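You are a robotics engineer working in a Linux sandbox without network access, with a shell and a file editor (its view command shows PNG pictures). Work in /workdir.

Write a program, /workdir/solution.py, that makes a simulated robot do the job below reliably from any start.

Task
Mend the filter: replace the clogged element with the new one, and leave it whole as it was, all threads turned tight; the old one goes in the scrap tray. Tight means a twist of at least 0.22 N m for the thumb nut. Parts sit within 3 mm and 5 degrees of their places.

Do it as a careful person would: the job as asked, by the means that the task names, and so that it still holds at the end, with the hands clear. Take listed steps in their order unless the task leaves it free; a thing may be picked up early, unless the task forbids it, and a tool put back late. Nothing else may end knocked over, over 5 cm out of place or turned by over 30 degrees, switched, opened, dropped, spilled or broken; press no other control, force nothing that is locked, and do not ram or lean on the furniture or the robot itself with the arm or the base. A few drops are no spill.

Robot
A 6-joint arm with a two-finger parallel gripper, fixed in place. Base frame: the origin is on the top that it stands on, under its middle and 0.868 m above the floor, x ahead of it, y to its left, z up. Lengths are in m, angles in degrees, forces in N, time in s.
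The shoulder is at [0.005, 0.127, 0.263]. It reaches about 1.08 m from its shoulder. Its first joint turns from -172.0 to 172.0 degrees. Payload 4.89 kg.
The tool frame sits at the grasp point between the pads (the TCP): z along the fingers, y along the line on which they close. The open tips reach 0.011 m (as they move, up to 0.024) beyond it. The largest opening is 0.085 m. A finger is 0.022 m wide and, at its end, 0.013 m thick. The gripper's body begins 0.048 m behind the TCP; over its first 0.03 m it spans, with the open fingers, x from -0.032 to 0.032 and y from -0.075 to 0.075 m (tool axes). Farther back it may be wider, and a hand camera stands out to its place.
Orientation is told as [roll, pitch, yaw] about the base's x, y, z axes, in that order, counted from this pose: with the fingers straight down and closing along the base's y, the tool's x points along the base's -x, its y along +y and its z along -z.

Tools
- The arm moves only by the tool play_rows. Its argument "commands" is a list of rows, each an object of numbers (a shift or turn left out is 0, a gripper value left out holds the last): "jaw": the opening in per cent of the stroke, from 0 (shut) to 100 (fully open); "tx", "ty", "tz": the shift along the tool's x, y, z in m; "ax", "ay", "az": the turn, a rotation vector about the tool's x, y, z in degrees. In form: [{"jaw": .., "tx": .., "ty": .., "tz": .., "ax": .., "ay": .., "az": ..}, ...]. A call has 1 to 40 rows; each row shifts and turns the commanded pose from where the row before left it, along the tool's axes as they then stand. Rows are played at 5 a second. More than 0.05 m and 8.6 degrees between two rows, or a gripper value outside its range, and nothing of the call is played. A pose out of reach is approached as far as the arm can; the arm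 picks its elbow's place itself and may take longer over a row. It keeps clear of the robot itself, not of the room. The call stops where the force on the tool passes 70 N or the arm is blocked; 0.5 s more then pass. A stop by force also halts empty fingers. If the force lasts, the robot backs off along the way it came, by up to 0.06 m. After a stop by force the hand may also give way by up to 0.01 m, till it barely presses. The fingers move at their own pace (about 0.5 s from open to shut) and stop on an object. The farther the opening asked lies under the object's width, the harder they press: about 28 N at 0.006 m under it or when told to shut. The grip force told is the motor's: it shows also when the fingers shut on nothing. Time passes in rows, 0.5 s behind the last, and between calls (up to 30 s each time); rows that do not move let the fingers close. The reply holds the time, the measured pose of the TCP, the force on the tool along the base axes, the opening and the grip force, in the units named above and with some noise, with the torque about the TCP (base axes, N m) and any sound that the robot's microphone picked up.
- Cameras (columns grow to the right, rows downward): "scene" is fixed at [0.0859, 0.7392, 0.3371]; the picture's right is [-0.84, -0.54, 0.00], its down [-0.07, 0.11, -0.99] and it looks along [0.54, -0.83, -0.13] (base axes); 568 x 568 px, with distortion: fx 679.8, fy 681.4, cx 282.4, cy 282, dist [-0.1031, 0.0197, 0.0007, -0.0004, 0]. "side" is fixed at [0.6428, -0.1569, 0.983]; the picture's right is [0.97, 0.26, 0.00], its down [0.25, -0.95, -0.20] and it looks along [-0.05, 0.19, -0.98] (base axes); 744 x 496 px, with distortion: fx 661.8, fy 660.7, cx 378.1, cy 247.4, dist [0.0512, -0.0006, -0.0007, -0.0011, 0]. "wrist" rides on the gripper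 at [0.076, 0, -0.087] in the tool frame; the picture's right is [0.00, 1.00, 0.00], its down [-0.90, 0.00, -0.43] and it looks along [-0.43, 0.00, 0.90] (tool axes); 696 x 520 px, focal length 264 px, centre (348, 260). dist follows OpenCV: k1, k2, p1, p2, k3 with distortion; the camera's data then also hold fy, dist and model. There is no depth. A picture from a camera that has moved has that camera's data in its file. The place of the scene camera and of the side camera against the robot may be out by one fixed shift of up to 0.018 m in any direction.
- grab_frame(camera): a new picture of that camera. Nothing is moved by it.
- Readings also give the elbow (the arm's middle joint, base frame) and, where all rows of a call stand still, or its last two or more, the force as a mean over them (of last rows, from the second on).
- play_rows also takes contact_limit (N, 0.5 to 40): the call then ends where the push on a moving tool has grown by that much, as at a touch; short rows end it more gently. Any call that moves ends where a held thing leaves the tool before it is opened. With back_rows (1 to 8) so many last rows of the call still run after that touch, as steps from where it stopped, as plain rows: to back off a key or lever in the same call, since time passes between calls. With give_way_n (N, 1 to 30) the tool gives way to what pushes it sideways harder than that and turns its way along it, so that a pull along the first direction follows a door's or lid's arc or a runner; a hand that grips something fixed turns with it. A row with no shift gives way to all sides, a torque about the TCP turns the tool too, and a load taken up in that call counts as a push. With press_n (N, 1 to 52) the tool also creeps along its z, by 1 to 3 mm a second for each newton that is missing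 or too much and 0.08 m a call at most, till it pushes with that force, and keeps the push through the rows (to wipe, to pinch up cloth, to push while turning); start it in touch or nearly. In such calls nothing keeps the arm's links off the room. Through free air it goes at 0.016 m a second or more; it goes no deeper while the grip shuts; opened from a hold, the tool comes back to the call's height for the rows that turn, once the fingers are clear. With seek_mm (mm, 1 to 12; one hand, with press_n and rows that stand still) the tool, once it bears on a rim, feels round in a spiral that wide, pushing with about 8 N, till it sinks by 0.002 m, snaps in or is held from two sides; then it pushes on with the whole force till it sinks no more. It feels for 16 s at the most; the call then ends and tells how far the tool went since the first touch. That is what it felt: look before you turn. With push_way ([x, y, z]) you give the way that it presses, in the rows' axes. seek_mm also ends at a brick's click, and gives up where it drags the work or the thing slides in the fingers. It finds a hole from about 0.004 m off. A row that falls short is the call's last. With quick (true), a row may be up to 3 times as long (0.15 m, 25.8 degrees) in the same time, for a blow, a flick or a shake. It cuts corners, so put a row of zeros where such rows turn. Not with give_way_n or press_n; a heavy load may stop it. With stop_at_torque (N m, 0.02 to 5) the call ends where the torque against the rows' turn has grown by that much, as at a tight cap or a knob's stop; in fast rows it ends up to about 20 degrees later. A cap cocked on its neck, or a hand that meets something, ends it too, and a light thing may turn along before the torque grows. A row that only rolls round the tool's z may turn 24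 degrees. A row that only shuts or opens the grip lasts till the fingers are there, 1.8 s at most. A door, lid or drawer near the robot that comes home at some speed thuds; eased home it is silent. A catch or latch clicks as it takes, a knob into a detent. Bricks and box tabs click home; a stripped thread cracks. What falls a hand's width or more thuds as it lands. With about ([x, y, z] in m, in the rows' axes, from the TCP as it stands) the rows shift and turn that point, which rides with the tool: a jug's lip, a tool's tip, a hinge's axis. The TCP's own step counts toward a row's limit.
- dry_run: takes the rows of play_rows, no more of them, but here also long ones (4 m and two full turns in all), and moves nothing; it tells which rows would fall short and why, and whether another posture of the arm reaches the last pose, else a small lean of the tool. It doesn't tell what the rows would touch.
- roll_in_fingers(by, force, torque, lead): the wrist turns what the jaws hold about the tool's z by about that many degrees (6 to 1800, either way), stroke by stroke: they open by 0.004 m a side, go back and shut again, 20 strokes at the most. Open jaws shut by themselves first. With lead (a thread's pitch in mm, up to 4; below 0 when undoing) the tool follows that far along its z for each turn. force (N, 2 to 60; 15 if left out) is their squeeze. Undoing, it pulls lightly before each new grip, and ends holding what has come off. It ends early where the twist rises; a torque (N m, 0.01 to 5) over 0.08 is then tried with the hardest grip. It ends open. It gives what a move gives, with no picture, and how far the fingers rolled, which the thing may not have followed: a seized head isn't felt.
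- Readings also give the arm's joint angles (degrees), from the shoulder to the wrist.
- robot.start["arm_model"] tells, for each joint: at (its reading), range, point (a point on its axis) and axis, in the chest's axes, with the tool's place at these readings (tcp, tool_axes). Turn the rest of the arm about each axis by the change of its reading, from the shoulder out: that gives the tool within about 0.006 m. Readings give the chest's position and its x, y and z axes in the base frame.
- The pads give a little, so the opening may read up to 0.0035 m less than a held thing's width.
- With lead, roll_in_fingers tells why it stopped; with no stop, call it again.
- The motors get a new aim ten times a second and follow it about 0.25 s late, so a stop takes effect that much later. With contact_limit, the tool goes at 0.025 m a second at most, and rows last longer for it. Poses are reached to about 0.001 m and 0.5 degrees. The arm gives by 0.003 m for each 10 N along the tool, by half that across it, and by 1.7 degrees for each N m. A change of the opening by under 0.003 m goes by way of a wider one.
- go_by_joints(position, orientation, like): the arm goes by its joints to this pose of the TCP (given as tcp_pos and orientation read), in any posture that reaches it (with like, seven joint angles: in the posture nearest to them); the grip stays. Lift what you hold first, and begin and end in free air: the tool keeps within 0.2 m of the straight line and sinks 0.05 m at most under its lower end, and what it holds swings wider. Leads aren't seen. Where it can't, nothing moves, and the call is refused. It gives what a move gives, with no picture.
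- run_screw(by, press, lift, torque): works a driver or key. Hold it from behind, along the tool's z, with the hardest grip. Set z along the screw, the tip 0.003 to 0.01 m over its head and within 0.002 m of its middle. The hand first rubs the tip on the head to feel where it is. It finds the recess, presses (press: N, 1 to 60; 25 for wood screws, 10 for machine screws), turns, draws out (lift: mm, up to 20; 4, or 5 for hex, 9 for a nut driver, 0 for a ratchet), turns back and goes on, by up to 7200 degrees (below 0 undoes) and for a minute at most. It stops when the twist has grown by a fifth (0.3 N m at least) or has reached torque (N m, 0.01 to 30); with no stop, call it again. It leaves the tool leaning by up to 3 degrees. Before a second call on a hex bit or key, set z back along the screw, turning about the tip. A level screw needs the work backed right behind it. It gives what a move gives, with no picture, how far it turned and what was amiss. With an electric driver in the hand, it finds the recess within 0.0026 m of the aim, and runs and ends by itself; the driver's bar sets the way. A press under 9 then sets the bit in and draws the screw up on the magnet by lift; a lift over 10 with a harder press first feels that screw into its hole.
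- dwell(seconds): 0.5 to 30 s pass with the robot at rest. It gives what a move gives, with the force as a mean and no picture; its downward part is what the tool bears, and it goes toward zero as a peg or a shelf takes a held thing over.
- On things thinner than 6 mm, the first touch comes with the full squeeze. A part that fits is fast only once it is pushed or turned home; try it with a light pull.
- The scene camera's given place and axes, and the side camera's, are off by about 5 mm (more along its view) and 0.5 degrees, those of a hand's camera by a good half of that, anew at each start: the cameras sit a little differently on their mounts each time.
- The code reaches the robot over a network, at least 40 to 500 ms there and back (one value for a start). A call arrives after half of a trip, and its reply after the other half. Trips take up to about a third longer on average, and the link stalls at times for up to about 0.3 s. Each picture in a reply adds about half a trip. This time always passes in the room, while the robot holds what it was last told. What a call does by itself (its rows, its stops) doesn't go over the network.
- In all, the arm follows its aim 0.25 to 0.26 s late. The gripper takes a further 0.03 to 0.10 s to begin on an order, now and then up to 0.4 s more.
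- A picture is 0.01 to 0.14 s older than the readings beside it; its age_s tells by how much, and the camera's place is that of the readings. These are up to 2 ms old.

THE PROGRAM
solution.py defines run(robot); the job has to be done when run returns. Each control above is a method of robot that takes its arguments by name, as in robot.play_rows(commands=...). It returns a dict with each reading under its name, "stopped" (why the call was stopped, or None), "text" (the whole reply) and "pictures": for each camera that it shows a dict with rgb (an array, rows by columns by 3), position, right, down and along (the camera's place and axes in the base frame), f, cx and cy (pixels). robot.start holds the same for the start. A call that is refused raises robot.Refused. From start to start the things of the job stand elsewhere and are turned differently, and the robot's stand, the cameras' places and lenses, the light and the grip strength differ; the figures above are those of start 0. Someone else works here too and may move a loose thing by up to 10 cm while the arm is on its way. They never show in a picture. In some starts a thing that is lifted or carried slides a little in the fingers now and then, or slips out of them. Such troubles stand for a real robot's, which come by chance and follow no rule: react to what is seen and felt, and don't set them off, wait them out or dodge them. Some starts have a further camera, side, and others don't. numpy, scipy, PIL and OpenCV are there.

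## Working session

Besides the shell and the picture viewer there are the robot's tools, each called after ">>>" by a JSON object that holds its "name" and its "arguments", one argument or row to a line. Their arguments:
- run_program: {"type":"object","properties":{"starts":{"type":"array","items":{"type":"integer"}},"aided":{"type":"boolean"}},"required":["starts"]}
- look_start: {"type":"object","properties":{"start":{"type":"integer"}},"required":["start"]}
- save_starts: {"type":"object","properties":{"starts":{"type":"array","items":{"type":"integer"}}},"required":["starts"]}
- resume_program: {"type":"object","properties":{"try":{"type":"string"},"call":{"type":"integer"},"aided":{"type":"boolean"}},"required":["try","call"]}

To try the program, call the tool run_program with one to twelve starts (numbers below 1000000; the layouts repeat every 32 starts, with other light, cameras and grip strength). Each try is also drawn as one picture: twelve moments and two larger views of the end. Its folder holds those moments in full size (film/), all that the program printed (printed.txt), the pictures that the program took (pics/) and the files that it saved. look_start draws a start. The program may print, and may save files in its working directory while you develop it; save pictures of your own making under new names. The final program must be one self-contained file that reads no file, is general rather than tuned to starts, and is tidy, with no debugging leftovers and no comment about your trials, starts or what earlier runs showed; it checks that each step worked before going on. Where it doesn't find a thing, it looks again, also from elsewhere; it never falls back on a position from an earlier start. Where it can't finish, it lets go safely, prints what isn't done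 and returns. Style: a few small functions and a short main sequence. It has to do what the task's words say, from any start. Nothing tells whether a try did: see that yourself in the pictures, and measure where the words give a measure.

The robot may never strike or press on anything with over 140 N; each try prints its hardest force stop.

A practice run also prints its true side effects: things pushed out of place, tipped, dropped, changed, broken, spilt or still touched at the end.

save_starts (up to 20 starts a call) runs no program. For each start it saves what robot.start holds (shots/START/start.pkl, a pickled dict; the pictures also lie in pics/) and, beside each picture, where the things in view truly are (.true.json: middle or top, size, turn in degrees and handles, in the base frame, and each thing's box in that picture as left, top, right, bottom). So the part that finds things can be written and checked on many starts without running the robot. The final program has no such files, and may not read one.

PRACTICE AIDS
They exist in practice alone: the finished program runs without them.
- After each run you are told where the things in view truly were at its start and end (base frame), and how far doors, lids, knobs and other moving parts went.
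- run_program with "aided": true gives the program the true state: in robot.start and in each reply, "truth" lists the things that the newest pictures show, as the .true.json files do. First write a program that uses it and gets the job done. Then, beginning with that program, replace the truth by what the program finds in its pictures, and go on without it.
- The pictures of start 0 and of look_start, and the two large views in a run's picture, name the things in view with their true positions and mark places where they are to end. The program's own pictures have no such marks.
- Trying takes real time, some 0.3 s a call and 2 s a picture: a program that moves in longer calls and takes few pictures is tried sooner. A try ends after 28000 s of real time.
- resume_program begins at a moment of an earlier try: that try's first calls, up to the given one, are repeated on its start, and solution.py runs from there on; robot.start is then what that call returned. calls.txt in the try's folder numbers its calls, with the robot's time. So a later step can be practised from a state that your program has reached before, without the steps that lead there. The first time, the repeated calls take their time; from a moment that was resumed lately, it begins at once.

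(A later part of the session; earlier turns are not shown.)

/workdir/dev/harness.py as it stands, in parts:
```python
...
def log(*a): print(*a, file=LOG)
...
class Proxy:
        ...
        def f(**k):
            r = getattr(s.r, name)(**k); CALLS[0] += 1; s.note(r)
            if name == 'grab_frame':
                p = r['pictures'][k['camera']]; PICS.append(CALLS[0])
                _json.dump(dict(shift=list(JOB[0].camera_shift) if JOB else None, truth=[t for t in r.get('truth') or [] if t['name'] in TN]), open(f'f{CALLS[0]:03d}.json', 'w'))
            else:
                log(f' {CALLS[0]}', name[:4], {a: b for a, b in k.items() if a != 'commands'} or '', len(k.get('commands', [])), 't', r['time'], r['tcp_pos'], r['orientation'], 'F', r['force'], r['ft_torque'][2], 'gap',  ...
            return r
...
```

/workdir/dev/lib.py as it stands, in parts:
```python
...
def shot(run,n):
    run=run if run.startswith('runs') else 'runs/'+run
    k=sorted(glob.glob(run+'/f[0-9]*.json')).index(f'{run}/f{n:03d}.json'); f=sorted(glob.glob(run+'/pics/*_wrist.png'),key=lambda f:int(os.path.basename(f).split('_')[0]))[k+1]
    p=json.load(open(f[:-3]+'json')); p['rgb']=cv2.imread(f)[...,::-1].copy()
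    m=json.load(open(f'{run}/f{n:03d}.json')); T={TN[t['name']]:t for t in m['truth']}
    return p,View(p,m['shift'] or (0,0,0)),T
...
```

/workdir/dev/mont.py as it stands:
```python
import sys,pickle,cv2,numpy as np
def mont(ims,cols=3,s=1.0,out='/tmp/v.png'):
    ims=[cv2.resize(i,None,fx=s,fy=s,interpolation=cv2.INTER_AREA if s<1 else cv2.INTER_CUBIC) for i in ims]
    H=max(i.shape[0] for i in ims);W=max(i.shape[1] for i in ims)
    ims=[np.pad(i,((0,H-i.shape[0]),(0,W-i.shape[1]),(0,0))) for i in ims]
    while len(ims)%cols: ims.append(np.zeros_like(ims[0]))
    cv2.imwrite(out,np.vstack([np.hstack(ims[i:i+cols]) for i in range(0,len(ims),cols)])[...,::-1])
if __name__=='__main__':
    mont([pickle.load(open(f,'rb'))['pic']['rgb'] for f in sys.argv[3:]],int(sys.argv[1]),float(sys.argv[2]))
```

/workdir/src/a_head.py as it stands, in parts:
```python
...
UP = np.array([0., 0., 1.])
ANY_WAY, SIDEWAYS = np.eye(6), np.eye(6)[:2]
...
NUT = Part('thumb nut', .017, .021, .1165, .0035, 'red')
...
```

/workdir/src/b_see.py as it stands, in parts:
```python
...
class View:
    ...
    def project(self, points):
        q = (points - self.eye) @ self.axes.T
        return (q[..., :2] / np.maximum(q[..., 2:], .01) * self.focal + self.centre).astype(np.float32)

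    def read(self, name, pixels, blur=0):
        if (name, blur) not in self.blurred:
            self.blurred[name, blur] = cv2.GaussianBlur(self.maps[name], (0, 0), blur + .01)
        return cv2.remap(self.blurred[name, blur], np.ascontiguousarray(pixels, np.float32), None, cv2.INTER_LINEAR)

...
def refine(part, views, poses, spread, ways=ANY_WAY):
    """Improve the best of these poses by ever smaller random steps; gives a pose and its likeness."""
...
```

```bash
cd /workdir; cat src/e_job.py
```

```text
# ---------------------------------------------------------------- the job

LIKELY, SEEN = .25, .4  # the likeness at which a part is worth a closer look, and counts as seen


def over(value, limit):
    return np.maximum(value - limit, 0)


def opening(part):
    return 2 * part.radius + .022


def holds_of(part):
    return HOLDS - np.c_[part.grip * HOLDS[:, 3:], np.zeros((len(HOLDS), 3))]


def is_upright(part, poses):
    """An element is the same either way up."""
    return (np.abs(poses[..., 5]) if part in (OLD, NEW) else poses[..., 5]) > .98


def attitudes(part, place):
    """The poses in which a part can rest at a place: upright, upside down, and lying in eight directions."""
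    poses = np.c_[np.tile(place, (10, 1)), np.vstack([UP, -UP, np.c_[circle(8), np.zeros(8)]])]
    poses[:, 2] += half_height(part, poses)
    return poses


class Job:
    """What the robot knows of the bench, and the things it can do there."""

    def __init__(self, robot):
        self.arm = Arm(robot)
        self.camera_shift = np.zeros(3)
        self.filter = self.bench = self.tray = self.held = None
        self.where, self.fallen = {}, set()

    # -- keeping clear of things

    def obstacles(self, but):
        """Upright cylinders (x, y, radius, top) for the bench, the filter, the tray's walls and the parts."""
        found = [[0, 0, 9, 0], [*self.filter[:2], BASE_RADIUS, BASE_TOP]]
        for part, pose in self.where.items():
            for end in (-1, 1) if part is not but else ():
                place = pose[:3] + end * pose[3:] * part.height / 4
                found.append([*place[:2], part.radius, pose[2] + half_height(part, pose)])
        if self.tray is not None:
            for a, b in zip(self.tray, np.roll(self.tray, 1, 0)):
                found += [[*place, .004, TRAY_RIM] for place in np.linspace(a, b, 7, endpoint=False)]
        return np.array(found + [[*self.filter[:2], .004, STUD_TOP]])

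    def overlaps(self, tcp, axes, gap, but=None):
        """By how much each piece of hand, wrist and load reaches into each obstacle: sideways, and from above."""
        balls = HAND[:, :3] + np.outer(HAND[:, 4], [0, gap / 2, 0])
        places = [tcp[..., None, :] + balls @ np.swapaxes(axes, -1, -2), posture(tcp, axes[..., 2]).wrist]
        wide = tall = np.r_[HAND[:, 3], .06, .06, .06]
        if self.held:
            part, hold = self.held
            load = carried(hold, tcp, axes)
            places.append(load[..., None, :3])
            wide, tall = np.r_[wide, part.radius + .005], np.r_[tall, half_height(part, load).max()]
        places, things = np.concatenate(places, -2).astype(np.float32), self.obstacles(but).astype(np.float32)
        room = np.hypot(places[..., :1] - things[:, 0], places[..., 1:2] - things[:, 1]) - things[:, 2]
        clutter = self.bench.clearance[self.bench.index(places)] if self.bench else np.ones(places.shape[:-1])
        room = np.concatenate([room, clutter[..., None]], -1)
        return wide[:, None] - room, np.r_[things[:, 3], .03] + tall[:, None] - places[..., 2:]

    def strain(self, tcp, axes):
        """How awkward these poses are for the arm; over 5 is out of the question."""
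        along = axes[..., 2]
        arm, raised = posture(tcp, along), posture(tcp * [1, 1, 0] + .19 * UP, along)
        lean, roll = np.degrees(np.arccos(np.clip(-along[..., 2], -1, 1))), np.abs(roll_of(tcp, axes))
        # The elbow juts out to the left, where no camera looks: keep it in the lane that leads to the filter.
        astray = (arm.pan - posture(self.filter, -UP).pan + 180) % 360 - 180
        lane = over(astray, 2 + .35 * over(np.minimum(arm.lift, raised.lift), 12))
        blocked = sum(over(6, np.hypot(arm.pan - pan, arm.lift - lift)) for pan, lift in self.arm.blocked_at)
        reach = 10 * over(np.maximum(arm.stretch, raised.stretch), .785) + over(.22, np.minimum(arm.stretch, raised.stretch))
        return lean / 50 + roll / 500 + over(lean, 55) + over(roll, 150) + lane / 3 + blocked + 100 * reach

    def costs(self, part, pose, holds=None):
        """For each hold, the best way of the hand to have a part at this pose: cost, TCP and tool axes."""
        holds = holds_of(part) if holds is None else holds
        tcp, axes = hands(holds, pose)
        cost = self.strain(tcp, axes)
        fit = cost < max(5, cost.min() + 1)
        sideways, down = self.overlaps(tcp[fit], axes[fit], opening(part), but=part)
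        bumps = np.minimum(sideways + .004, down + .003)[:, :len(HAND) + 3].clip(0).max(1)
        cost[fit] += 800 * bumps[:, :-1].max(1) + 30 * bumps[:, -1]
        cost[~fit] += 100
        best = np.arange(len(holds)), cost.argmin(1)
        return cost[best], tcp[best], axes[best]

    def travel(self, tcp, axes):
        """Rise clear of everything, cross over and stop at this pose or above it."""
        ends = [np.r_[p, a[:, 2], roll_of(p, a)] for p, a in (self.arm.aim, (tcp, axes))]
        count = int(max(np.abs(ends[1] - ends[0]) / np.repeat([.025, .12, 7.5], [3, 3, 1]))) + 2
        way = np.linspace(*ends, count)
        places, turns = way[:, :3], tool_axes(way[:, :3], unit(way[:, 3:6]), way[:, 6])
        sideways, down = self.overlaps(places, turns, self.arm.gap, but=self.held and self.held[0])
        rise = np.where(sideways > -.012, down + .012, 0).max((1, 2)).clip(0)
        places[:, 2] = ndimage.maximum_filter1d(places[:, 2] + rise, 3)
        self.arm.follow(list(zip(places, turns)))

    # -- looking

    def picture(self):
        return View(self.arm.robot.grab_frame(camera='wrist')['pictures']['wrist'], self.camera_shift)

    def look(self, point, distance, rolls=(-80, 80), aside=.04):
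        """Pictures of a point from several sides, with the hand this far from it."""
        views = []
        if self.arm.gap < .08:
            self.arm.open_to(1)
        for roll in sorted(rolls, reverse=bool(roll_of(*self.arm.aim) > 0)):
            axes = tool_axes(point - distance * LEANS, LEANS, np.full(len(LEANS), roll))
            tcp = point - distance * LEANS + aside * axes[..., 0]
            best = self.strain(tcp, axes).argmin()
            self.travel(tcp[best], axes[best])
            views.append(self.picture())
        return views

    def swing(self, bearing):
        """Face a bearing with the upper arm upright, so that the elbow sweeps the least room."""
        now = np.arctan2(*(self.arm.tcp - SHOULDER)[1::-1])
        turns = np.linspace(now, bearing, int(abs(bearing - now) / .1) + 2)
        places = SHOULDER + np.c_[.505 * np.cos(turns), .505 * np.sin(turns), np.full(len(turns), .08)]
        rolls = np.linspace(roll_of(*self.arm.aim), -15, len(turns))
        self.arm.follow(list(zip(places, tool_axes(places, np.tile(-UP, (len(turns), 1)), rolls))))

    def find_filter(self):
        """Take hints from the fixed cameras, and let the hand's camera decide."""
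        hints = sorted((spot_filter(View(p)) for p in self.arm.robot.start['pictures'].values()), key=lambda hint: -hint[1])
        places = [pose[:3] for pose, score in hints if score > .06] + [self.arm.tcp]
        bearings = [np.arctan2(*(place - SHOULDER)[1::-1]) for place in places]
        for bearing in bearings + [bearings[-1] + turn for turn in (-.25, -.5, -.75, .25, .5, .75)]:
            self.swing(bearing)
            pose, score = spot_filter(self.picture())
            if score > .1:
                self.swing(np.arctan2(*(pose[:3] - SHOULDER)[1::-1]))
                return at(pose, 0)
        raise Lost('the filter is not to be seen')

    def calibrate(self):
        """See the nut from three sides: that gives the filter's axis and how the camera sits on the hand."""
        views = self.look(at(self.filter, NUT.seat), .035, (-85, 0, 85), aside=0)
        fits = [refine(NUT, [view], self.where[NUT], .006, ANY_WAY[:3]) for view in views]
        if min(score for _, score in fits) < SEEN:
            raise Trouble('the thumb nut is not on the filter')
        rule = np.vstack([np.c_[np.eye(3)[:, :2], -view.axes.T] for view in views])
        found = np.linalg.lstsq(rule, np.hstack([pose[:3] - NUT.seat * UP for pose, _ in fits]), rcond=None)[0]
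        self.set_filter(found)
        self.camera_shift += found[2:]

    def set_filter(self, place):
        self.filter = at(place, 0)
        self.where.update({part: upright(place, part.seat) for part in (NUT, BOWL, OLD)})

    def survey(self):
        self.set_filter(self.find_filter())
        self.travel(at(self.filter, .3), self.arm.aim[1])
        self.set_filter(spot_filter(self.picture())[0])
        self.calibrate()
        views = self.look(self.filter, .3, (-85, 85), aside=0)
        self.bench = Bench(self.filter, views)
        self.find_tray(views)
        self.where[NEW] = spot(NEW, views, upright(self.filter + .1, NEW.height / 2))[0]
        return True

    def lookouts(self, first):
        """Places to look from: over a first guess, then over the filter and along the bench."""
        ahead = unit(at(self.filter - SHOULDER, 0))
        return [at(first, 0)] + [self.filter + far * ahead for far in (0, .15, -.15, .3)]

    def find_tray(self, views=()):
        for place in self.lookouts(self.filter if self.tray is None else self.tray.mean(0)):
            for corners in map(self.bench.tray_in, views):
                if corners is not None:
                    self.tray = corners
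                    return
            views = self.look(place, .22)
        raise Lost('the scrap tray is not to be seen')

    def leads(self, part):
        """Where a part may be: where it was left, then wherever something like it shows from higher up."""
        yield self.where[part]
        for place in self.lookouts(self.where[part]):
            pose, score = spot(part, self.look(place, .26), upright(place, .03))
            if score > LIKELY:
                yield pose

    def find(self, part):
        """The part's pose from close by."""
        for lead in self.leads(part):
            pose, score = spot(part, self.look(lead[:3], .11), lead)
            if score > LIKELY and np.linalg.norm(pose[:3] - lead[:3]) > .03:
                pose, score = spot(part, self.look(pose[:3], .11), pose)
            if score > (LIKELY if self.seated(part, pose) else SEEN):
                self.where[part] = pose
                return pose
        raise Lost(f'the {part.name} is not to be seen')

    # -- where things are to go

    def on_filter(self, pose):
        return np.linalg.norm(pose[:2] - self.filter[:2]) < .006 and pose[2] > BASE_TOP

    def seated(self, part, pose):
        low, high = part.seat, NUT_LOOSE if part is NUT else part.seat
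        return self.on_filter(pose) and pose[5] > .99 and low - .003 < pose[2] < high + .003

    def parked(self, part, pose):
        return is_upright(part, pose) and pose[2] < part.height / 2 + .005 and np.linalg.norm(pose[:3] - self.filter) > .075

    def scrapped(self, part, pose):
        self.find_tray([self.picture()])
        inside = cv2.pointPolygonTest(self.tray, pose[:2].tolist(), True)
        return inside > .015 and pose[2] - half_height(part, pose) < TRAY_FLOOR + .008

    def free_places(self, part, near, count):
        """Bare places on the bench with room for the fingers, close by and well away from the brink, and their costs."""
        places = self.bench.cells[::4, ::4].reshape(-1, 3)
        things = self.obstacles(part)[1:]
        room = (np.linalg.norm(places[:, None, :2] - things[:, :2], axis=2) - things[:, 2]).min(1)
        room = np.minimum(room, self.bench.clearance[self.bench.index(places)])
        tcp, along = places + .05 * UP, np.tile(-UP, (len(places), 1))
        cost = (100 * over(part.radius + .03, room) + 4 * np.linalg.norm(places[:, :2] - near[:2], axis=1)
                + 3 * self.bench.brink[self.bench.index(places)] + .05 * RANDOM.random(len(places))
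                + self.strain(tcp, tool_axes(tcp, along, np.zeros(len(places)))))
        for _ in range(count):
            best = cost.argmin()
            yield places[best], cost[best]
            cost += 100 * (np.linalg.norm(places - places[best], axis=1) < .05)

    def on_bench(self, part, near):
        """Poses to leave a part in, each with a demerit: the cost of its place and of the moves left to stand it up."""
        places, dear = zip(*self.free_places(part, near, 4))
        poses = np.vstack([attitudes(part, place) for place in places])
        dear = np.repeat(dear, len(poses) // len(places))
        cost = np.array([self.costs(part, pose)[0] for pose in poses])
        left = dear + np.where(is_upright(part, poses), 0, 1e3)
        for _ in range(2):
            left = np.minimum(left, dear + 1 + (cost + (cost + left[:, None]).min(0)).min(1))
        return list(zip(poses, left))

    def goals(self, part, pose, goal):
        """Where to take a part next. One that doesn't stand upright is stood up on the bench first."""
        if goal == 'tray':
            return [(pose, 0) for pose in attitudes(part, at(self.tray.mean(0), TRAY_FLOOR))]
        if goal == 'filter' and is_upright(part, pose) and pose[2] < part.height / 2 + .03:
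            return [(upright(self.filter, NUT_LOOSE if part is NUT else part.seat), 0)]
        return self.on_bench(part, pose)

    # -- handling

    def pick(self, part, pose, goals):
        """Grip a part in the way that best suits both its pose and one of the goals."""
        cost, tcp, axes = self.costs(part, pose)
        cost += np.min([self.costs(part, goal)[0] + demerit for goal, demerit in goals], 0)
        best = (cost + 30 * np.hypot(HOLDS[:, 0], HOLDS[:, 2] - .01) + .02 * RANDOM.random(len(cost))).argmin()
        hold, tcp, axes = holds_of(part)[best], tcp[best], axes[best]
        self.arm.open_to(opening(part))
        self.travel(tcp, axes)
        seen, score = (pose, 1) if self.seated(part, pose) else refine(part, [self.picture()], pose, .003, SIDEWAYS)
        if score < LIKELY:
            raise Trouble(f'the {part.name} has moved')
        seen = upright(self.filter, pose[2]) if self.seated(part, pose) else seen
        self.arm.follow([(at(tcp + (seen - pose)[:3], self.arm.aim[0][2]), axes)])
        if not self.arm.lower(tcp[2], 5) and self.arm.tcp[2] > tcp[2] + .004:
            raise Trouble(f'something is in the way of the fingers at the {part.name}')
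        hold = np.r_[(seen[:3] - self.arm.tcp) @ self.arm.axes * [1, 0, 1], hold[3:]]
        self.arm.open_to(0)
        if abs(self.arm.gap - 2 * part.radius) > .004:
            raise Trouble(f'the fingers missed the {part.name}')
        self.held = part, hold

    def screw(self, way, until, **options):
        """Turn the nut stroke by stroke, with the fingers kept level with it, till that stops for the reason given."""
        height = self.where[NUT][2]
        self.arm.open_to(opening(NUT))
        for _ in range(6):
            tcp = at(self.filter, np.clip(height, NUT.seat, NUT_LOOSE) + NUT_DEPTH)
            if self.arm.tcp[2] > tcp[2] + .02:
                self.travel(tcp, tool_axes(tcp, -UP, np.array(0)))
            self.arm.follow([(tcp, tool_axes(tcp, -UP, roll_of(*self.arm.aim)))], step=.004, contact_limit=8)
            stopped = self.arm.feel('roll_in_fingers', by=1800 * way, lead=PITCH * way, **options)
            if stopped:
                break
            height -= self.arm.reply['fingers rolled'] / 360 * PITCH / 1000
        if until not in stopped:
            raise Trouble(stopped or 'the thumb nut turns without end')

    def unscrew(self):
        self.screw(-1, 'come off', force=25)
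        self.held = NUT, np.array([0, 0, NUT_DEPTH + .003, 0, 0, -1])

    def holding(self):
        return self.held and self.arm.gap > self.held[0].radius

    def check_hold(self):
        """See whether the part has slid down in the fingers."""
        part, hold = self.held
        if not self.holding():
            raise Trouble(f'the {part.name} has slipped out')
        tcp, axes = self.arm.tcp, self.arm.axes
        pose = carried(hold, tcp, axes)
        seen, score = refine(part, [self.picture()], pose, .005, ANY_WAY[2:3])
        if score > LIKELY and abs(seen[2] - pose[2]) > .003:
            self.held = part, np.r_[(seen[:3] - tcp) @ axes, hold[3:]]

    def put(self, goals):
        """Carry the held part to the best of the goals, feel it down there and let go."""
        part, hold = self.held
        plans = [(*self.costs(part, goal, hold[None]), goal, demerit) for goal, demerit in goals]
        _, (tcp,), (axes,), goal, _ = min(plans, key=lambda plan: plan[0][0] + plan[4])
        self.travel(tcp, axes)
        self.check_hold()
        error = goal[:3] - carried(self.held[1], self.arm.tcp, self.arm.axes)[:3]
        self.arm.shift(at(error, 0))
        self.arm.lower(self.arm.tcp[2] + error[2] - .008, 4)
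        if self.on_filter(goal):
            self.arm.seat()
        short = carried(self.held[1], self.arm.tcp, self.arm.axes)[2] - goal[2]
        if short > (.003 if part is NUT and self.on_filter(goal) else .015):
            raise Trouble(f'the {part.name} does not go down')
        self.let_go()

    def let_go(self):
        gap = self.arm.gap + .02
        if self.held:
            (part, hold), self.held = self.held, None
            self.where[part], gap = carried(hold, self.arm.tcp, self.arm.axes), opening(part)
        self.arm.open_to(gap)
        self.arm.shift(UP * max(.02, .15 - self.arm.tcp[2]))

    def recover(self):
        """After a trouble: set down what is still held, and get the hand clear."""
        with suppress(Trouble):
            if self.holding():
                return self.put(self.on_bench(self.held[0], self.arm.tcp))
        with suppress(Trouble):
            if self.holding():
                self.arm.lower(.02, 4)
            elif self.held:
                self.fallen.add(self.held[0])
        with suppress(Trouble):
            self.let_go()
            self.arm.call('dwell', seconds=2)

    def attempts(self, step, *arguments):
        """Repeat a step till it finds its work done."""
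        for _ in range(10):
            try:
                if step(*arguments):
                    return
            except Lost:
                raise
            except Trouble as trouble:
                print(f'Trying again: {trouble}')
                self.recover()
        raise Trouble('too many attempts')

    def bring(self, part, goal):
        """True if a part is seen at the 'bench', the 'tray' or the 'filter'; else move it that way."""
        pose = self.find(part)
        there = dict(bench=self.parked, tray=self.scrapped, filter=self.seated)[goal](part, pose)
        if there and (goal == 'bench' or part not in self.fallen):
            return True
        self.fallen.discard(part)
        goals = self.goals(part, pose, goal)
        if part is NUT and self.seated(part, pose):
            self.unscrew()
        else:
            self.pick(part, pose, goals)
        self.put(goals)

    def tighten(self):
        """Screw the nut down till the wrist feels the twist; True if it is then seen to be home."""
        if not self.bring(NUT, 'filter'):
            return False
        self.screw(1, 'torque asked', force=20, torque=TWIST)
        self.let_go()
        return abs(self.find(NUT)[2] - NUT.seat) < .003


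def run(robot):
    job = Job(robot)
    steps = [('finding the things', job.survey),
             ('taking the nut off', job.bring, NUT, 'bench'),
             ('taking the bowl off', job.bring, BOWL, 'bench'),
             ('scrapping the clogged element', job.bring, OLD, 'tray'),
             ('fitting the new element', job.bring, NEW, 'filter'),
             ('fitting the bowl', job.bring, BOWL, 'filter'),
             ('fitting and tightening the nut', job.tighten),
             ('checking the scrap tray', job.bring, OLD, 'tray')]
    for done, (_, *step) in enumerate(steps):
        try:
            job.attempts(*step)
        except Trouble as trouble:
            job.recover()
            return print(f'Stopped: {trouble}. Not done:', ', '.join(step[0] for step in steps[done:]))
    job.let_go()
    print('The filter is mended.')
```

```bash
cd /workdir; cat dev/harness.py dev/drop.py dev/ev.sh dev/lib.py dev/ed.py dev/t8.py; cat start0/pics/000_wrist.json | head -50
```

```text
# ======== dev harness
import pickle, time, traceback, json as _json
LOG = open('log.txt', 'w', buffering=1)
def log(*a): print(*a, file=LOG)
TN = {'thumb nut': NUT, 'filter bowl': BOWL, 'clogged element': OLD, 'element': NEW}
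TRUTH = {}; PICS = []; CALLS = [0]
def mm(v): return np.round(np.asarray(v) * 1000, 1).tolist()
def r3(v): return np.round(np.asarray(v, float), 3).tolist()
class Proxy:
    def __init__(s, r): s.r = r; s.start = r.start; s.Refused = r.Refused; s.note(r.start)
    def note(s, r):
        for t in r.get('truth') or []:
            if t['name'] in TN and 'centre' in t: TRUTH[TN[t['name']]] = t
    def __getattr__(s, name):
        def f(**k):
            r = getattr(s.r, name)(**k); CALLS[0] += 1; s.note(r)
            if name == 'grab_frame':
                p = r['pictures'][k['camera']]; PICS.append(CALLS[0])
                _json.dump(dict(shift=list(JOB[0].camera_shift) if JOB else None, truth=[t for t in r.get('truth') or [] if t['name'] in TN]), open(f'f{CALLS[0]:03d}.json', 'w'))
            else:
                log(f' {CALLS[0]}', name[:4], {a: b for a, b in k.items() if a != 'commands'} or '', len(k.get('commands', [])), 't', r['time'], r['tcp_pos'], r['orientation'], 'F', r['force'], r['ft_torque'][2], 'gap', r['finger_gap'], 'j', [r['joint angles'][i] for i in (0, 1, 6)], r.get('heard', ''), r.get('fingers rolled', ''), (r['stopped'] or '')[:90])
            return r
        return f
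JOB = []
def tr(part, pose):
    t = TRUTH.get(part)
    return f"err {mm(pose[:3] - t['centre'])} tilt {np.degrees(np.arccos(np.clip(pose[5], -1, 1))):.0f}/{t['tilt']}" if t else ''
_spot = spot
def spot(part, views, guess, **k):
    t = time.time(); pose, score = _spot(part, views, guess, **k)
    log('SPOT', part.name, PICS[-len(views):], r3(pose), round(float(score), 2), tr(part, pose), f'{time.time() - t:.0f}s'); return pose, score
_refine = refine
def refine(part, views, poses, spread, ways=ANY_WAY):
    pose, score = _refine(part, views, poses, spread, ways)
    import sys
    who = sys._getframe(1).f_code.co_name
    if who in ('pick', 'check_hold', 'spot_filter', 'calibrate', 'sighted'):
        log('FIT', who, part.name, PICS[-1:], mm(pose[:3] - np.atleast_2d(poses)[0, :3]) if who != 'spot_filter' else r3(pose[:2]), round(float(score), 2), tr(part, pose))
    return pose, score
def wrap(name, show):
    f = getattr(Job, name)
    def g(self, *a, **k):
        if not JOB: JOB.append(self)
        try: r = f(self, *a, **k)
        except Trouble as e: log('TROUBLE in', name, str(e)[:100]); raise
        log(name.upper(), show(self, a, r)); return r
    setattr(Job, name, g)
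wrap('survey', lambda s, a, r: (r3(s.filter), 'shift', mm(s.camera_shift), tr(NUT, s.where[NUT])))
wrap('find_filter', lambda s, a, r: r3(r))
wrap('pick', lambda s, a, r: (LAST.insert(0, a[0]) or a[0].name, s.arm.reply['orientation'], 'hold', r3(s.held[1]), tr(a[0], carried(s.held[1], s.arm.tcp, s.arm.axes))))
wrap('put', lambda s, a, r: (r3(s.where[LAST[0]]), s.arm.reply['orientation']))
LAST = []
wrap('unscrew', lambda s, a, r: (LAST.insert(0, NUT),))
wrap('bring', lambda s, a, r: (a[0].name, a[1], r))
wrap('tighten', lambda s, a, r: r)
_run = run
def run(robot):
    try: _run(Proxy(robot))
    except Exception: log(traceback.format_exc()); raise


# ======== dev: forced drops
_put = Job.put
DROPPED = set()
def put(self, goals):
    part = self.held[0]
    if part in DROP and part not in DROPPED:
        DROPPED.add(part); R = np.random.default_rng(int(self.arm.robot.start['pictures']['wrist']['rgb'].sum()) + len(DROPPED))
        place = next(self.free_places(BOWL._replace(radius=.045), self.arm.tcp, 1))[0]
        tcp = at(place, .08 + .04 * R.random()); lean = R.uniform(.75, .95)
        A = np.c_[circle(24) * np.sin(lean), np.full(24, -np.cos(lean))]; T = np.tile(tcp, (24, 1))
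        along = A[(self.strain(T, tool_axes(T, A, np.zeros(24))) + .3 * R.random(24)).argmin()]
        self.travel(tcp, tool_axes(tcp, along, np.array(0.)))
        self.arm.open_to(1); self.arm.shift(-.03 * along + .03 * UP); self.arm.open_to(0); self.arm.call('dwell', seconds=3)
        log('DROPPED', part.name); raise Trouble('the held thing left the tool')
    return _put(self, goals)
Job.put = put
DROP = (NUT, BOWL, OLD, NEW)
#!/bin/bash
# events of a run, short
grep -v '^ ' /workdir/runs/$1/log.txt | grep -vE 'spot_filter|calibrate|TROUBLE in (bring|tighten)|BRING.*None|FIND_F' | sed -E 's/thumb nut/nut/; s/clogged element/old/; s/new element/new/; s/; the commanded.*//; s/[][(),'"'"']//g; s/-0\.0 /0 /g; s/ 0\.0 / 0 /g; s/ 0\.0 / 0 /g; s/([ -])0\./\1./g' | cut -c1-${2:-130}
import sys,glob,pickle,json,time,os,numpy as np,cv2
os.chdir('/workdir'); sys.path.insert(0,'dev')
from mont import mont
for f in sorted(glob.glob('src/[a-x]_*.py')): exec(compile(open(f).read(),f,'exec'),globals())
TN={'thumb nut':NUT,'filter bowl':BOWL,'clogged element':OLD,'element':NEW}
def load(f):
    d=pickle.load(open(f,'rb')); d['T']={TN[t['name']]:t for t in d['truth'] or [] if t['name'] in TN}; return d
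def draw(im,view,part,pose,col=(0,255,0),k=1,o=(0,0)):
    pose=np.atleast_2d(pose)
    rings={NUT:[(NUT.radius,.0105),(NUT.radius,-.003),(.007,-.0105)],BOWL:[(.0282,-.0213),(.0282,.0254),(.006,.033)]}.get(part,[(.0203,.027),(.0203,-.027),(.01,.027)])
    for r,h in rings:
        for p in Outline(view,pose,0,r,h).points[0][:28]: cv2.circle(im,tuple(np.round((p-o+.5)*k-.5).astype(int).tolist()),1,col,-1)
def crop(pic,view,part,pose,S=240,half=None,show=True):
    u=view.project(pose[:3]); s=max(8,int(view.focal[0]*(half or part.height*.5+part.radius*.9)/np.linalg.norm(view.eye-pose[:3])))
    x,y=int(np.clip(u[0],0,695)),int(np.clip(u[1],0,519)); im=np.pad(pic['rgb'],((300,300),(300,300),(0,0)))[y+300-s:y+300+s,x+300-s:x+300+s]
    im=cv2.resize(im,(S,S),interpolation=cv2.INTER_CUBIC)
    if show: draw(im,view,part,pose,k=S/2/s,o=np.array([x-s,y-s]))
    return im
CAL=pickle.load(open('dev/cal.pkl','rb'))
def cview(f):
    d=load(f); p=d['pic']; r=os.path.dirname(f); ax=np.array([p[k] for k in ('right','down','along')])
    return d,View(p,CAL[r] if r in CAL and 'scene' not in f else (0,0,0))
def shot(run,n):
    run=run if run.startswith('runs') else 'runs/'+run
    k=sorted(glob.glob(run+'/f[0-9]*.json')).index(f'{run}/f{n:03d}.json'); f=sorted(glob.glob(run+'/pics/*_wrist.png'),key=lambda f:int(os.path.basename(f).split('_')[0]))[k+1]
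    p=json.load(open(f[:-3]+'json')); p['rgb']=cv2.imread(f)[...,::-1].copy()
    m=json.load(open(f'{run}/f{n:03d}.json')); T={TN[t['name']]:t for t in m['truth']}
    return p,View(p,m['shift'] or (0,0,0)),T
def gray(m,k=255): return np.repeat(np.clip(m*k,0,255).astype(np.uint8)[...,None],3,2)
import re
def spots(name,pat='runs/01[1-9]_*',kind='SPOT'):
    """(run, picture numbers, logged pose) of the logged sightings that were near the truth."""
    for r in sorted(glob.glob(pat)):
        if not os.path.exists(r+'/log.txt'): continue
        for l in open(r+'/log.txt'):
            m=re.match(kind+' '+name+r' (\[.*?\]) (\[.*?\]) ([\d.]+) err (\[.*?\]) tilt (\d+)/(\d+)',l)
            if m: yield r,eval(m[1]),np.array(eval(m[2])),float(m[3]),np.array(eval(m[4])),int(m[5]),int(m[6])
def sub(f,*pairs):
    f='/workdir/'+f; s=open(f).read()
    for a,b in zip(pairs[::2],pairs[1::2]):
        assert s.count(a)==1,(s.count(a),a)
        s=s.replace(a,b)
    open(f,'w').write(s)
def between(f,a,b,new):
    f='/workdir/'+f; s=open(f).read(); i=s.index(a); j=s.index(b,i) if b else len(s)
    open(f,'w').write(s[:i]+new+s[j:])
exec(open('/workdir/dev/lib.py').read())
from multiprocessing import Pool
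name=sys.argv[1]; part={p.name:p for p in (NUT,BOWL,OLD,NEW)}[name]
def one(a):
    r,ns,p,s,e,t1,t2=a
    S=[shot(r,n) for n in ns]; t=S[-1][2].get(part) or S[0][2].get(part)
    if t is None: return None
    c=np.array(t['centre']); q,sc=spot(part,[x[1] for x in S],np.r_[c+[.004,-.004,0],UP]); e=(q[:3]-c)*1000; tl=np.degrees(np.arccos(np.clip(q[5],-1,1)))
    t2=t['tilt'] if part in (NUT,BOWL) else min(t['tilt'],180-t['tilt'])
    return r[5:],ns,np.round(e,1),round(tl),t2,round(float(sc),2),round(float(c[2]),3)
L=list(spots(name,sys.argv[2] if len(sys.argv)>2 else 'runs/01[1-9]_*'))
with Pool(2) as P: R=[x for x in P.map(one,L) if x]
G={}
for x in R:
    if np.abs(x[2]).max()>3 or abs(x[3]-x[4])>8 or x[5]<.4: print(*x)
    else: G.setdefault((round(x[4]/45)*45,x[6]>.05),[]).append(np.r_[x[2],x[5]])
for k,v in G.items(): print(k,len(v),'mean',np.round(np.mean(v,0),2),'std',np.round(np.std(v,0),2),'min',np.min(v,0)[3])
{"position": [0.4372, 0.3403, 0.412], "right": [0.0006, 1.0, 0.0013], "down": [0.9038, -0.0012, 0.4278], "along": [0.4278, 0.0009, -0.9038], "f": 263.6, "cx": 348.0, "cy": 260.0, "age_s": 0.031}
```

```bash
cd /workdir; dev/ev.sh runs/019_start66 200 | head -120
```

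```text
grep: /workdir/runs/runs/019_start66/log.txt: No such file or directory
```

```bash
cd /workdir; dev/ev.sh 019_start66 200 | head -120
```

```text
SPOT new 14 16 .434 .002 .027 0 0 1.0 .6 err -2.8 -1.5 0 tilt 0/0 4s
SURVEY .65 .036 0 shift 0 -1.1 -6.6 err .4 1.4 .5 tilt 0/0
SPOT nut 18 20 .65 .037 .112 0 0 1.0 .85 err .4 1.6 -3.6 tilt 0/0 3s
FIT pick nut 23 .5 .1 0 .92 err .8 1.7 -3.6 tilt 0/0
PICK nut -.4 -.1 -15.1 hold 0 0 .021 0 0 -1.0 err .8 .4 -3.7 tilt 0/0
SPOT nut 33 35 .651 .035 .111 0 0 1.0 .91 err .7 .2 -5.4 tilt 0/0 3s
SPOT nut 37 39 .65 .036 .113 0 0 1.0 .9 err 0 1.2 -2.8 tilt 0/0 3s
FIT pick nut 42 1.7 -.9 0 .95 err 1.7 .3 -2.8 tilt 0/0
PICK nut 0 .1 -14.8 hold .001 0 .019 0 0 -1.0 err 2.2 -.5 -3.1 tilt 0/0
TROUBLE in put stopped in row 3: the force on the tool passed its limit at 92 N the readings are from after the st
TROUBLE in put stopped in row 3: the force on the tool passed its limit at 107 N the readings are from after the s
SPOT nut 54 56 .65 .035 .115 0 0 1.0 .84 err 0 -.1 -2.3 tilt 0/0 3s
UNSCREW None
FIT check_hold nut 66 0 0 -21.6 .26 err -.3 -1.4 -8.7 tilt 0/90
PUT .549 -.005 .018 -.007 .007 1.0 -.3 -.4 -15.0
SPOT nut 73 75 .549 .003 .017 -.964 .266 0 .84 err -.2 1.3 0 tilt 90/90 8s
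FIT pick nut 78 1.6 -1.3 0 .85 err 1.5 0 0 tilt 90/90
PICK nut 0 -.1 -15.3 hold -.004 0 .008 1.0 0 0 err 1.6 .3 .3 tilt 90/90
FIT check_hold nut 83 0 0 -.9 .5 err .6 .4 .2 tilt 90/90
PUT .538 .014 .016 -.714 -.7 .003 -.2 .1 45.0
SPOT nut 90 92 .536 .013 .017 -.734 -.68 0 .74 err -.9 .4 0 tilt 90/90 10s
FIT pick nut 95 1.8 1.5 0 .8 err 1.0 1.9 0 tilt 90/90
PICK nut -.2 -40.4 42.8 hold -.003 0 .02 .766 0 -.643 err .4 1.2 0 tilt 90/90
FIT check_hold nut 100 0 0 2.8 .7 err .4 -.1 .9 tilt 0/1
PUT .53 .011 .01 .002 .003 1.0 -.1 49.5 -90.0
SPOT nut 107 109 .53 .012 .01 0 0 1.0 .8 err -.2 -.4 -.5 tilt 0/0 8s
BRING nut bench True
SPOT bowl 111 113 .649 .035 .071 0 0 1.0 .3 err -.7 .4 -2.0 tilt 0/0 2s
PICK bowl .1 -.1 -15.2 hold 0 0 .024 0 0 -1.0 err 1.8 -.6 -2.6 tilt 0/0
DROPPED bowl
SPOT bowl 129 131 .587 -.012 .027 .428 -.904 0 .76 err .6 2.8 -1.0 tilt 90/90 3s
SPOT bowl 133 135 .585 -.012 .027 .433 -.902 0 .85 err -.7 3.2 -1.0 tilt 90/90 3s
FIT pick bowl 138 2.5 1.6 0 .68 err 1.8 4.7 -1.0 tilt 90/90
PICK bowl 36.8 34.2 -41.6 hold .005 0 .028 -.766 0 -.643 err 1.7 1.2 -2.7 tilt 90/89
FIT check_hold bowl 143 0 0 -1.1 .51 err .7 2.5 -.1 tilt 0/2
PUT .555 -.06 .035 -.005 .001 1.0 -.2 -50.0 30.0
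SPOT bowl 150 152 .554 -.06 .035 0 0 1.0 .67 err -.2 1.1 1.7 tilt 0/0 3s
BRING bowl bench True
SPOT old 154 156 .649 .039 .062 0 0 1.0 .44 err -.7 3.8 -4.9 tilt 0/0 2s
FIT pick old 160 3.3 -3.8 0 .38 err 2.6 0 -4.9 tilt 0/0
PICK old .1 0 -15.0 hold .001 0 .023 0 0 -1.0 err 2.1 -2.4 -4.8 tilt 0/0
SPOT old 170 172 .65 .039 .062 0 0 1.0 .53 err -.3 2.6 -4.7 tilt 0/0 3s
SPOT old 174 176 .649 .036 .065 0 0 1.0 .6 err -1.1 .4 -1.8 tilt 0/0 2s
PICK old -.3 -.4 -15.1 hold .001 0 .021 0 0 -1.0 err -.2 -1.5 -1.3 tilt 0/1
FIT check_hold old 184 0 0 1.2 .11 err -.6 -.7 -.1 tilt 0/1
PUT .817 .047 .03 .003 0 1.0 0 .1 .1
SPOT old 191 193 .819 .045 .029 0 0 1.0 .46 err 1.1 .3 -2.1 tilt 0/0 3s
BRING old tray True
SPOT new 196 198 .437 .004 .027 0 0 1.0 .68 err .2 .5 0 tilt 0/0 5s
FIT pick new 201 1.6 1.4 0 .71 err 1.8 1.9 0 tilt 0/0
PICK new 0 -.1 -14.8 hold .001 0 .023 0 0 -1.0 err .3 -1.4 .2 tilt 0/0
DROPPED new
SPOT new 215 217 .491 .066 .02 -1.0 .02 0 .48 err 2.6 -12.9 .3 tilt 90/90 3s
SPOT new 219 221 .489 .083 .011 .995 -.104 0 .72 err .8 3.7 -9.0 tilt 90/90 3s
FIT pick new 224 1.5 -5.7 0 .39 err 2.3 -2.0 -9.0 tilt 90/90
PICK new 0 -.3 -6.1 hold .012 0 .016 -1.0 0 0 err 4.1 .2 -8.7 tilt 90/90
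FIT check_hold new 229 0 0 1.8 .2 err -.6 -3.8 -7.6 tilt 90/90
PUT .491 .067 .011 .002 -1.0 -.002 -.1 .1 -89.9
SPOT new 236 238 .49 .074 .02 -.029 -1.0 0 .45 err -.4 1.7 .3 tilt 90/90 5s
FIT pick new 241 .4 -.3 0 .46 err -.1 1.4 .3 tilt 90/90
PICK new -.3 50.1 -91.8 hold .008 0 .017 -.643 0 -.766 err -.1 .2 .4 tilt 90/90
FIT check_hold new 246 0 0 -7.4 .23 err -.3 -.5 -7.8 tilt 0/0
PUT .483 .06 .028 -.001 -.002 1.0 -.4 -40.1 60.1
SPOT new 253 255 .484 .06 .025 0 0 1.0 .75 err .7 .4 -1.6 tilt 0/0 3s
FIT pick new 258 1.2 2.5 0 .76 err 1.9 2.9 -1.6 tilt 0/0
PICK new -.2 -.1 -14.9 hold -.001 0 .022 0 0 -1.0 err 1.0 -1.7 -1.3 tilt 0/0
FIT check_hold new 263 0 0 .4 .5 err 1.6 -.3 -.3 tilt 0/0
PUT .65 .035 .067 .01 .005 1.0 -.4 .4 -14.6
SPOT new 271 273 .652 .037 .066 0 0 1.0 .56 err 1.7 1.8 -1.0 tilt 0/0 2s
BRING new filter True
SPOT bowl 275 277 .553 -.06 .03 0 0 1.0 .56 err -.5 1.3 -2.7 tilt 0/0 3s
FIT pick bowl 280 2.1 -.1 0 .81 err 1.6 1.2 -2.7 tilt 0/0
PICK bowl 0 0 -29.8 hold .001 0 .024 0 0 -1.0 err -.5 .7 -2.7 tilt 0/0
FIT check_hold bowl 285 0 0 -.2 .4 err .8 .6 -3.2 tilt 0/0
PUT .651 .035 .07 .003 -.004 1.0 .2 .1 -14.3
SPOT bowl 293 295 .649 .034 .073 0 0 1.0 .43 err -.6 .5 -.3 tilt 0/0 1s
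BRING bowl filter True
SPOT nut 297 299 .53 .015 .01 0 0 1.0 .78 err 1.2 .6 -.5 tilt 0/0 7s
FIT pick nut 302 -1.0 .3 0 .88 err .2 1.0 -.5 tilt 0/0
PICK nut .3 -.1 -15.1 hold -.001 0 .016 0 0 -1.0 err 2.6 -.7 -1.1 tilt 0/2
TROUBLE in put stopped in row 8: the held thing left the tool
SPOT nut 312 314 .49 -.039 .01 0 0 -1.0 .64 err -2.1 -.4 -.5 tilt 180/180 8s
SPOT nut 316 318 .493 -.039 .01 0 0 -1.0 .71 err .9 .4 -.5 tilt 180/180 5s
FIT pick nut 321 -.4 1.5 0 .7 err .5 2.0 -.5 tilt 180/180
PICK nut .1 49.9 -60.0 hold -.005 0 .018 -.766 0 .643 err -.6 .9 -.5 tilt 180/180
FIT check_hold nut 326 0 0 2.1 .5 err .8 .4 .8 tilt 90/90
PUT .498 -.028 .016 .706 -.708 0 -.3 -40.0 -44.9
TIGHTEN False
SPOT nut 333 335 .501 -.023 .017 .712 -.702 0 .57 err -.2 1.8 0 tilt 90/90 5s
FIT pick nut 338 .5 -.2 0 .82 err .3 1.6 0 tilt 90/90
PICK nut .1 40.0 -44.8 hold .009 0 .02 -.766 0 -.643 err .6 -.2 -.3 tilt 90/90
FIT check_hold nut 343 0 0 -1.5 .38 err -.5 -1.4 .2 tilt 0/1
PUT .548 -.036 .012 -.002 -.002 1.0 .2 -49.9 -45.0
TIGHTEN False
SPOT nut 350 352 .547 -.034 .01 0 0 1.0 .8 err 0 .7 -.5 tilt 0/0 6s
FIT pick nut 355 -.4 -.1 0 .88 err -.3 .6 -.5 tilt 0/0
PICK nut 0 .1 -15.3 hold 0 0 .016 0 0 -1.0 err -.4 .4 -.6 tilt 0/1
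FIT check_hold nut 360 0 0 -1.0 .51 err -1.3 .1 .8 tilt 0/1
PUT .65 .036 .125 -.003 .001 1.0 .1 -.2 -16.8
TIGHTEN False
SPOT nut 368 370 .651 .036 .122 0 0 1.0 .91 err .8 .5 -2.0 tilt 0/0 4s
BRING nut filter True
SPOT nut 383 385 .65 .035 .115 0 0 1.0 .81 err -.3 .1 -1.2 tilt 0/0 3s
TIGHTEN True
SPOT old 387 389 .819 .045 .03 0 0 1.0 .46 err .6 .4 -1.3 tilt 0/0 3s
BRING old tray True
```

View /workdir/start0/pics/000_scene.png

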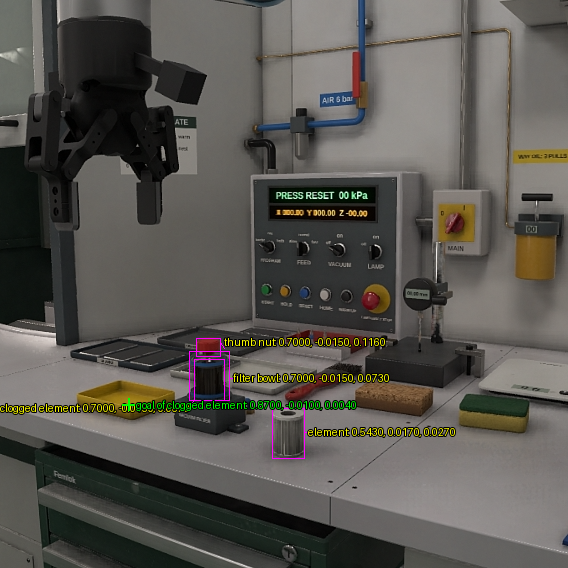

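```bash
cd /workdir; cat > dev/t9.py <<'E'
exec(open('/workdir/dev/lib.py').read())
run=sys.argv[1]
L=open('runs/'+run+'/log.txt').read().split('\n')
for n in sorted(int(f[-8:-5]) for f in glob.glob('runs/'+run+'/f[0-9]*.json'))[:int(sys.argv[2])]:
    p,v,T=shot(run,n)
    if NUT not in T or T[NUT]['tilt']>2: continue
    c=np.array(T[NUT]['centre']); q,s=refine(NUT,[v],np.r_[c,UP],.004,SIDEWAYS)
    d=v.project(q[:3])-v.project(c); prev=[l for l in L if l.startswith(f' {n-1} ')]
    print(n,'age',p['age_s'],'px',np.round(d,1),'at',np.round(v.project(c)),'dist',round(np.linalg.norm(v.eye-c),3),round(float(s),2),prev[0][:90] if prev else '')
E
OMP_NUM_THREADS=1 python dev/t9.py 019_start66 30
```

```text
3 age 0.026 px [ 0.9 -0.8] at [331. 269.] dist 0.356 0.95  2 play  7 t 9.2 [0.5629, 0.051, 0.3429] [0.1, 0.1, 5.1] F [0.0, 0.8, 0.0] -0.01 gap 0.085
6 age 0.047 px [0.1 0.6] at [346. 214.] dist 0.295 0.93  5 play  5 t 13.8 [0.6496, 0.0371, 0.3126] [-0.1, 0.3, 3.4] F [0.2, 0.2, 0.6] 0.0 gap 0.08
8 age 0.03 px [-0.9  1.8] at [351. 274.] dist 0.159 0.85  7 play  11 t 17.8 [0.6505, 0.0348, 0.1673] [0.0, 0.1, 75.4] F [-0.5, 0.6, 0.4] -0.04 gap 
10 age 0.048 px [ 3.  -0.3] at [345. 287.] dist 0.147 0.86  9 play  13 t 21.4 [0.6491, 0.0356, 0.155] [0.1, -0.1, -9.9] F [0.3, 0.6, 0.1] 0.01 gap 0.
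12 age 0.039 px [0.2 0.8] at [349. 289.] dist 0.146 0.88  11 play  13 t 25.0 [0.6494, 0.0349, 0.1528] [0.3, -0.1, -94.8] F [-0.1, -0.1, 0.1] 0.02 g
14 age 0.019 px [ 1.5 -1.1] at [347. 219.] dist 0.289 0.9  13 play  7 t 28.1 [0.65, 0.0372, 0.3004] [0.2, -0.2, -94.8] F [-0.8, -0.1, -0.2] -0.01 ga
16 age 0.029 px [ 1.3 -0.5] at [348. 213.] dist 0.288 0.91  15 play  24 t 33.9 [0.65, 0.0364, 0.2994] [0.2, -0.3, 75.3] F [-0.1, 0.1, 0.0] 0.0 gap 0.
18 age 0.031 px [ 1.3 -0.4] at [349. 268.] dist 0.257 0.96  17 play  4 t 39.3 [0.6375, -0.0013, 0.2497] [-0.3, -0.2, 70.5] F [-0.3, -0.5, 0.1] 0.01 g
20 age 0.038 px [ 1.6 -3.1] at [346. 284.] dist 0.238 0.85  19 play  24 t 45.0 [0.6497, 0.0766, 0.2286] [0.2, -0.1, -89.8] F [-0.7, -0.4, 0.2] -0.01 
23 age 0.038 px [ 3.8 -2.3] at [344. 285.] dist 0.157 0.98  22 play  12 t 55.0 [0.6518, 0.0363, 0.1585] [0.1, 0.0, -14.9] F [-0.2, -0.5, 0.3] 0.01 ga
33 age 0.025 px [ 1.7 -2.4] at [365. 259.] dist 0.262 0.91  32 play  12 t 70.7 [0.6344, 0.0663, 0.2589] [-0.2, -0.2, -91.1] F [0.1, -0.7, 0.0] 0.02 g
35 age 0.026 px [ 0.1 -2. ] at [336. 280.] dist 0.271 0.96  34 play  24 t 76.4 [0.6187, -0.0112, 0.2582] [0.3, -0.1, 69.2] F [0.1, -0.7, 0.5] 0.0 gap
37 age 0.037 px [ 0.8 -0.3] at [349. 276.] dist 0.247 0.95  36 play  3 t 81.0 [0.6384, -0.0019, 0.241] [0.1, 0.5, 70.2] F [-0.3, 1.2, 0.8] 0.0 gap 0.
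39 age 0.021 px [ 1.  -2.2] at [348. 287.] dist 0.232 0.89  38 play  24 t 86.7 [0.6501, 0.0748, 0.2217] [-0.2, 0.0, -89.7] F [-0.6, 0.6, -0.2] -0.01 
42 age 0.021 px [1.5 0. ] at [347. 283.] dist 0.157 0.98  41 play  12 t 97.8 [0.6492, 0.0361, 0.1587] [0.2, 0.0, -15.3] F [-0.4, 0.4, 0.0] 0.0 gap 
54 age 0.036 px [ 2.  -1.9] at [350. 285.] dist 0.233 0.89  53 play  12 t 116.9 [0.6484, 0.0758, 0.2237] [0.1, -0.3, -90.0] F [0.0, -0.2, 0.1] -0.01 
56 age 0.023 px [ 1.4 -2.2] at [345. 285.] dist 0.232 0.93  55 play  24 t 122.7 [0.6339, -0.0005, 0.2236] [-0.2, -0.3, 70.3] F [0.2, 0.4, 0.2] -0.02 
100 age 0.025 px [ 0.9 -0.6] at [349. 311.] dist 0.139 0.72  99 play  33 t 406.0 [0.5314, -0.0017, 0.0535] [0.0, 49.9, -89.8] F [0.0, 0.0, -1.6] -0.01
107 age 0.048 px [1.9 0.6] at [347. 282.] dist 0.239 0.84  106 play  8 t 416.1 [0.5345, 0.0517, 0.1242] [0.3, 0.2, -95.5] F [-0.6, -0.5, 0.5] 0.03 g
109 age 0.015 px [ 1.2 -1.8] at [348. 284.] dist 0.234 0.92  108 play  24 t 421.8 [0.5129, -0.0245, 0.1193] [0.1, -0.4, 64.8] F [0.6, 0.1, 0.8] 0.02 g
111 age 0.029 px [ 2.  -2.2] at [453. 197.] dist 0.291 0.65  110 play  6 t 431.6 [0.6368, -0.0009, 0.1828] [0.1, 0.0, 70.3] F [1.0, 0.4, 1.3] 0.03 gap
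113 age 0.036 px [ 1.  -2.5] at [242. 275.] dist 0.324 0.93  112 play  24 t 437.3 [0.6512, 0.0761, 0.1831] [0.0, 0.1, -89.4] F [0.0, 0.0, -0.2] 0.01 g
```

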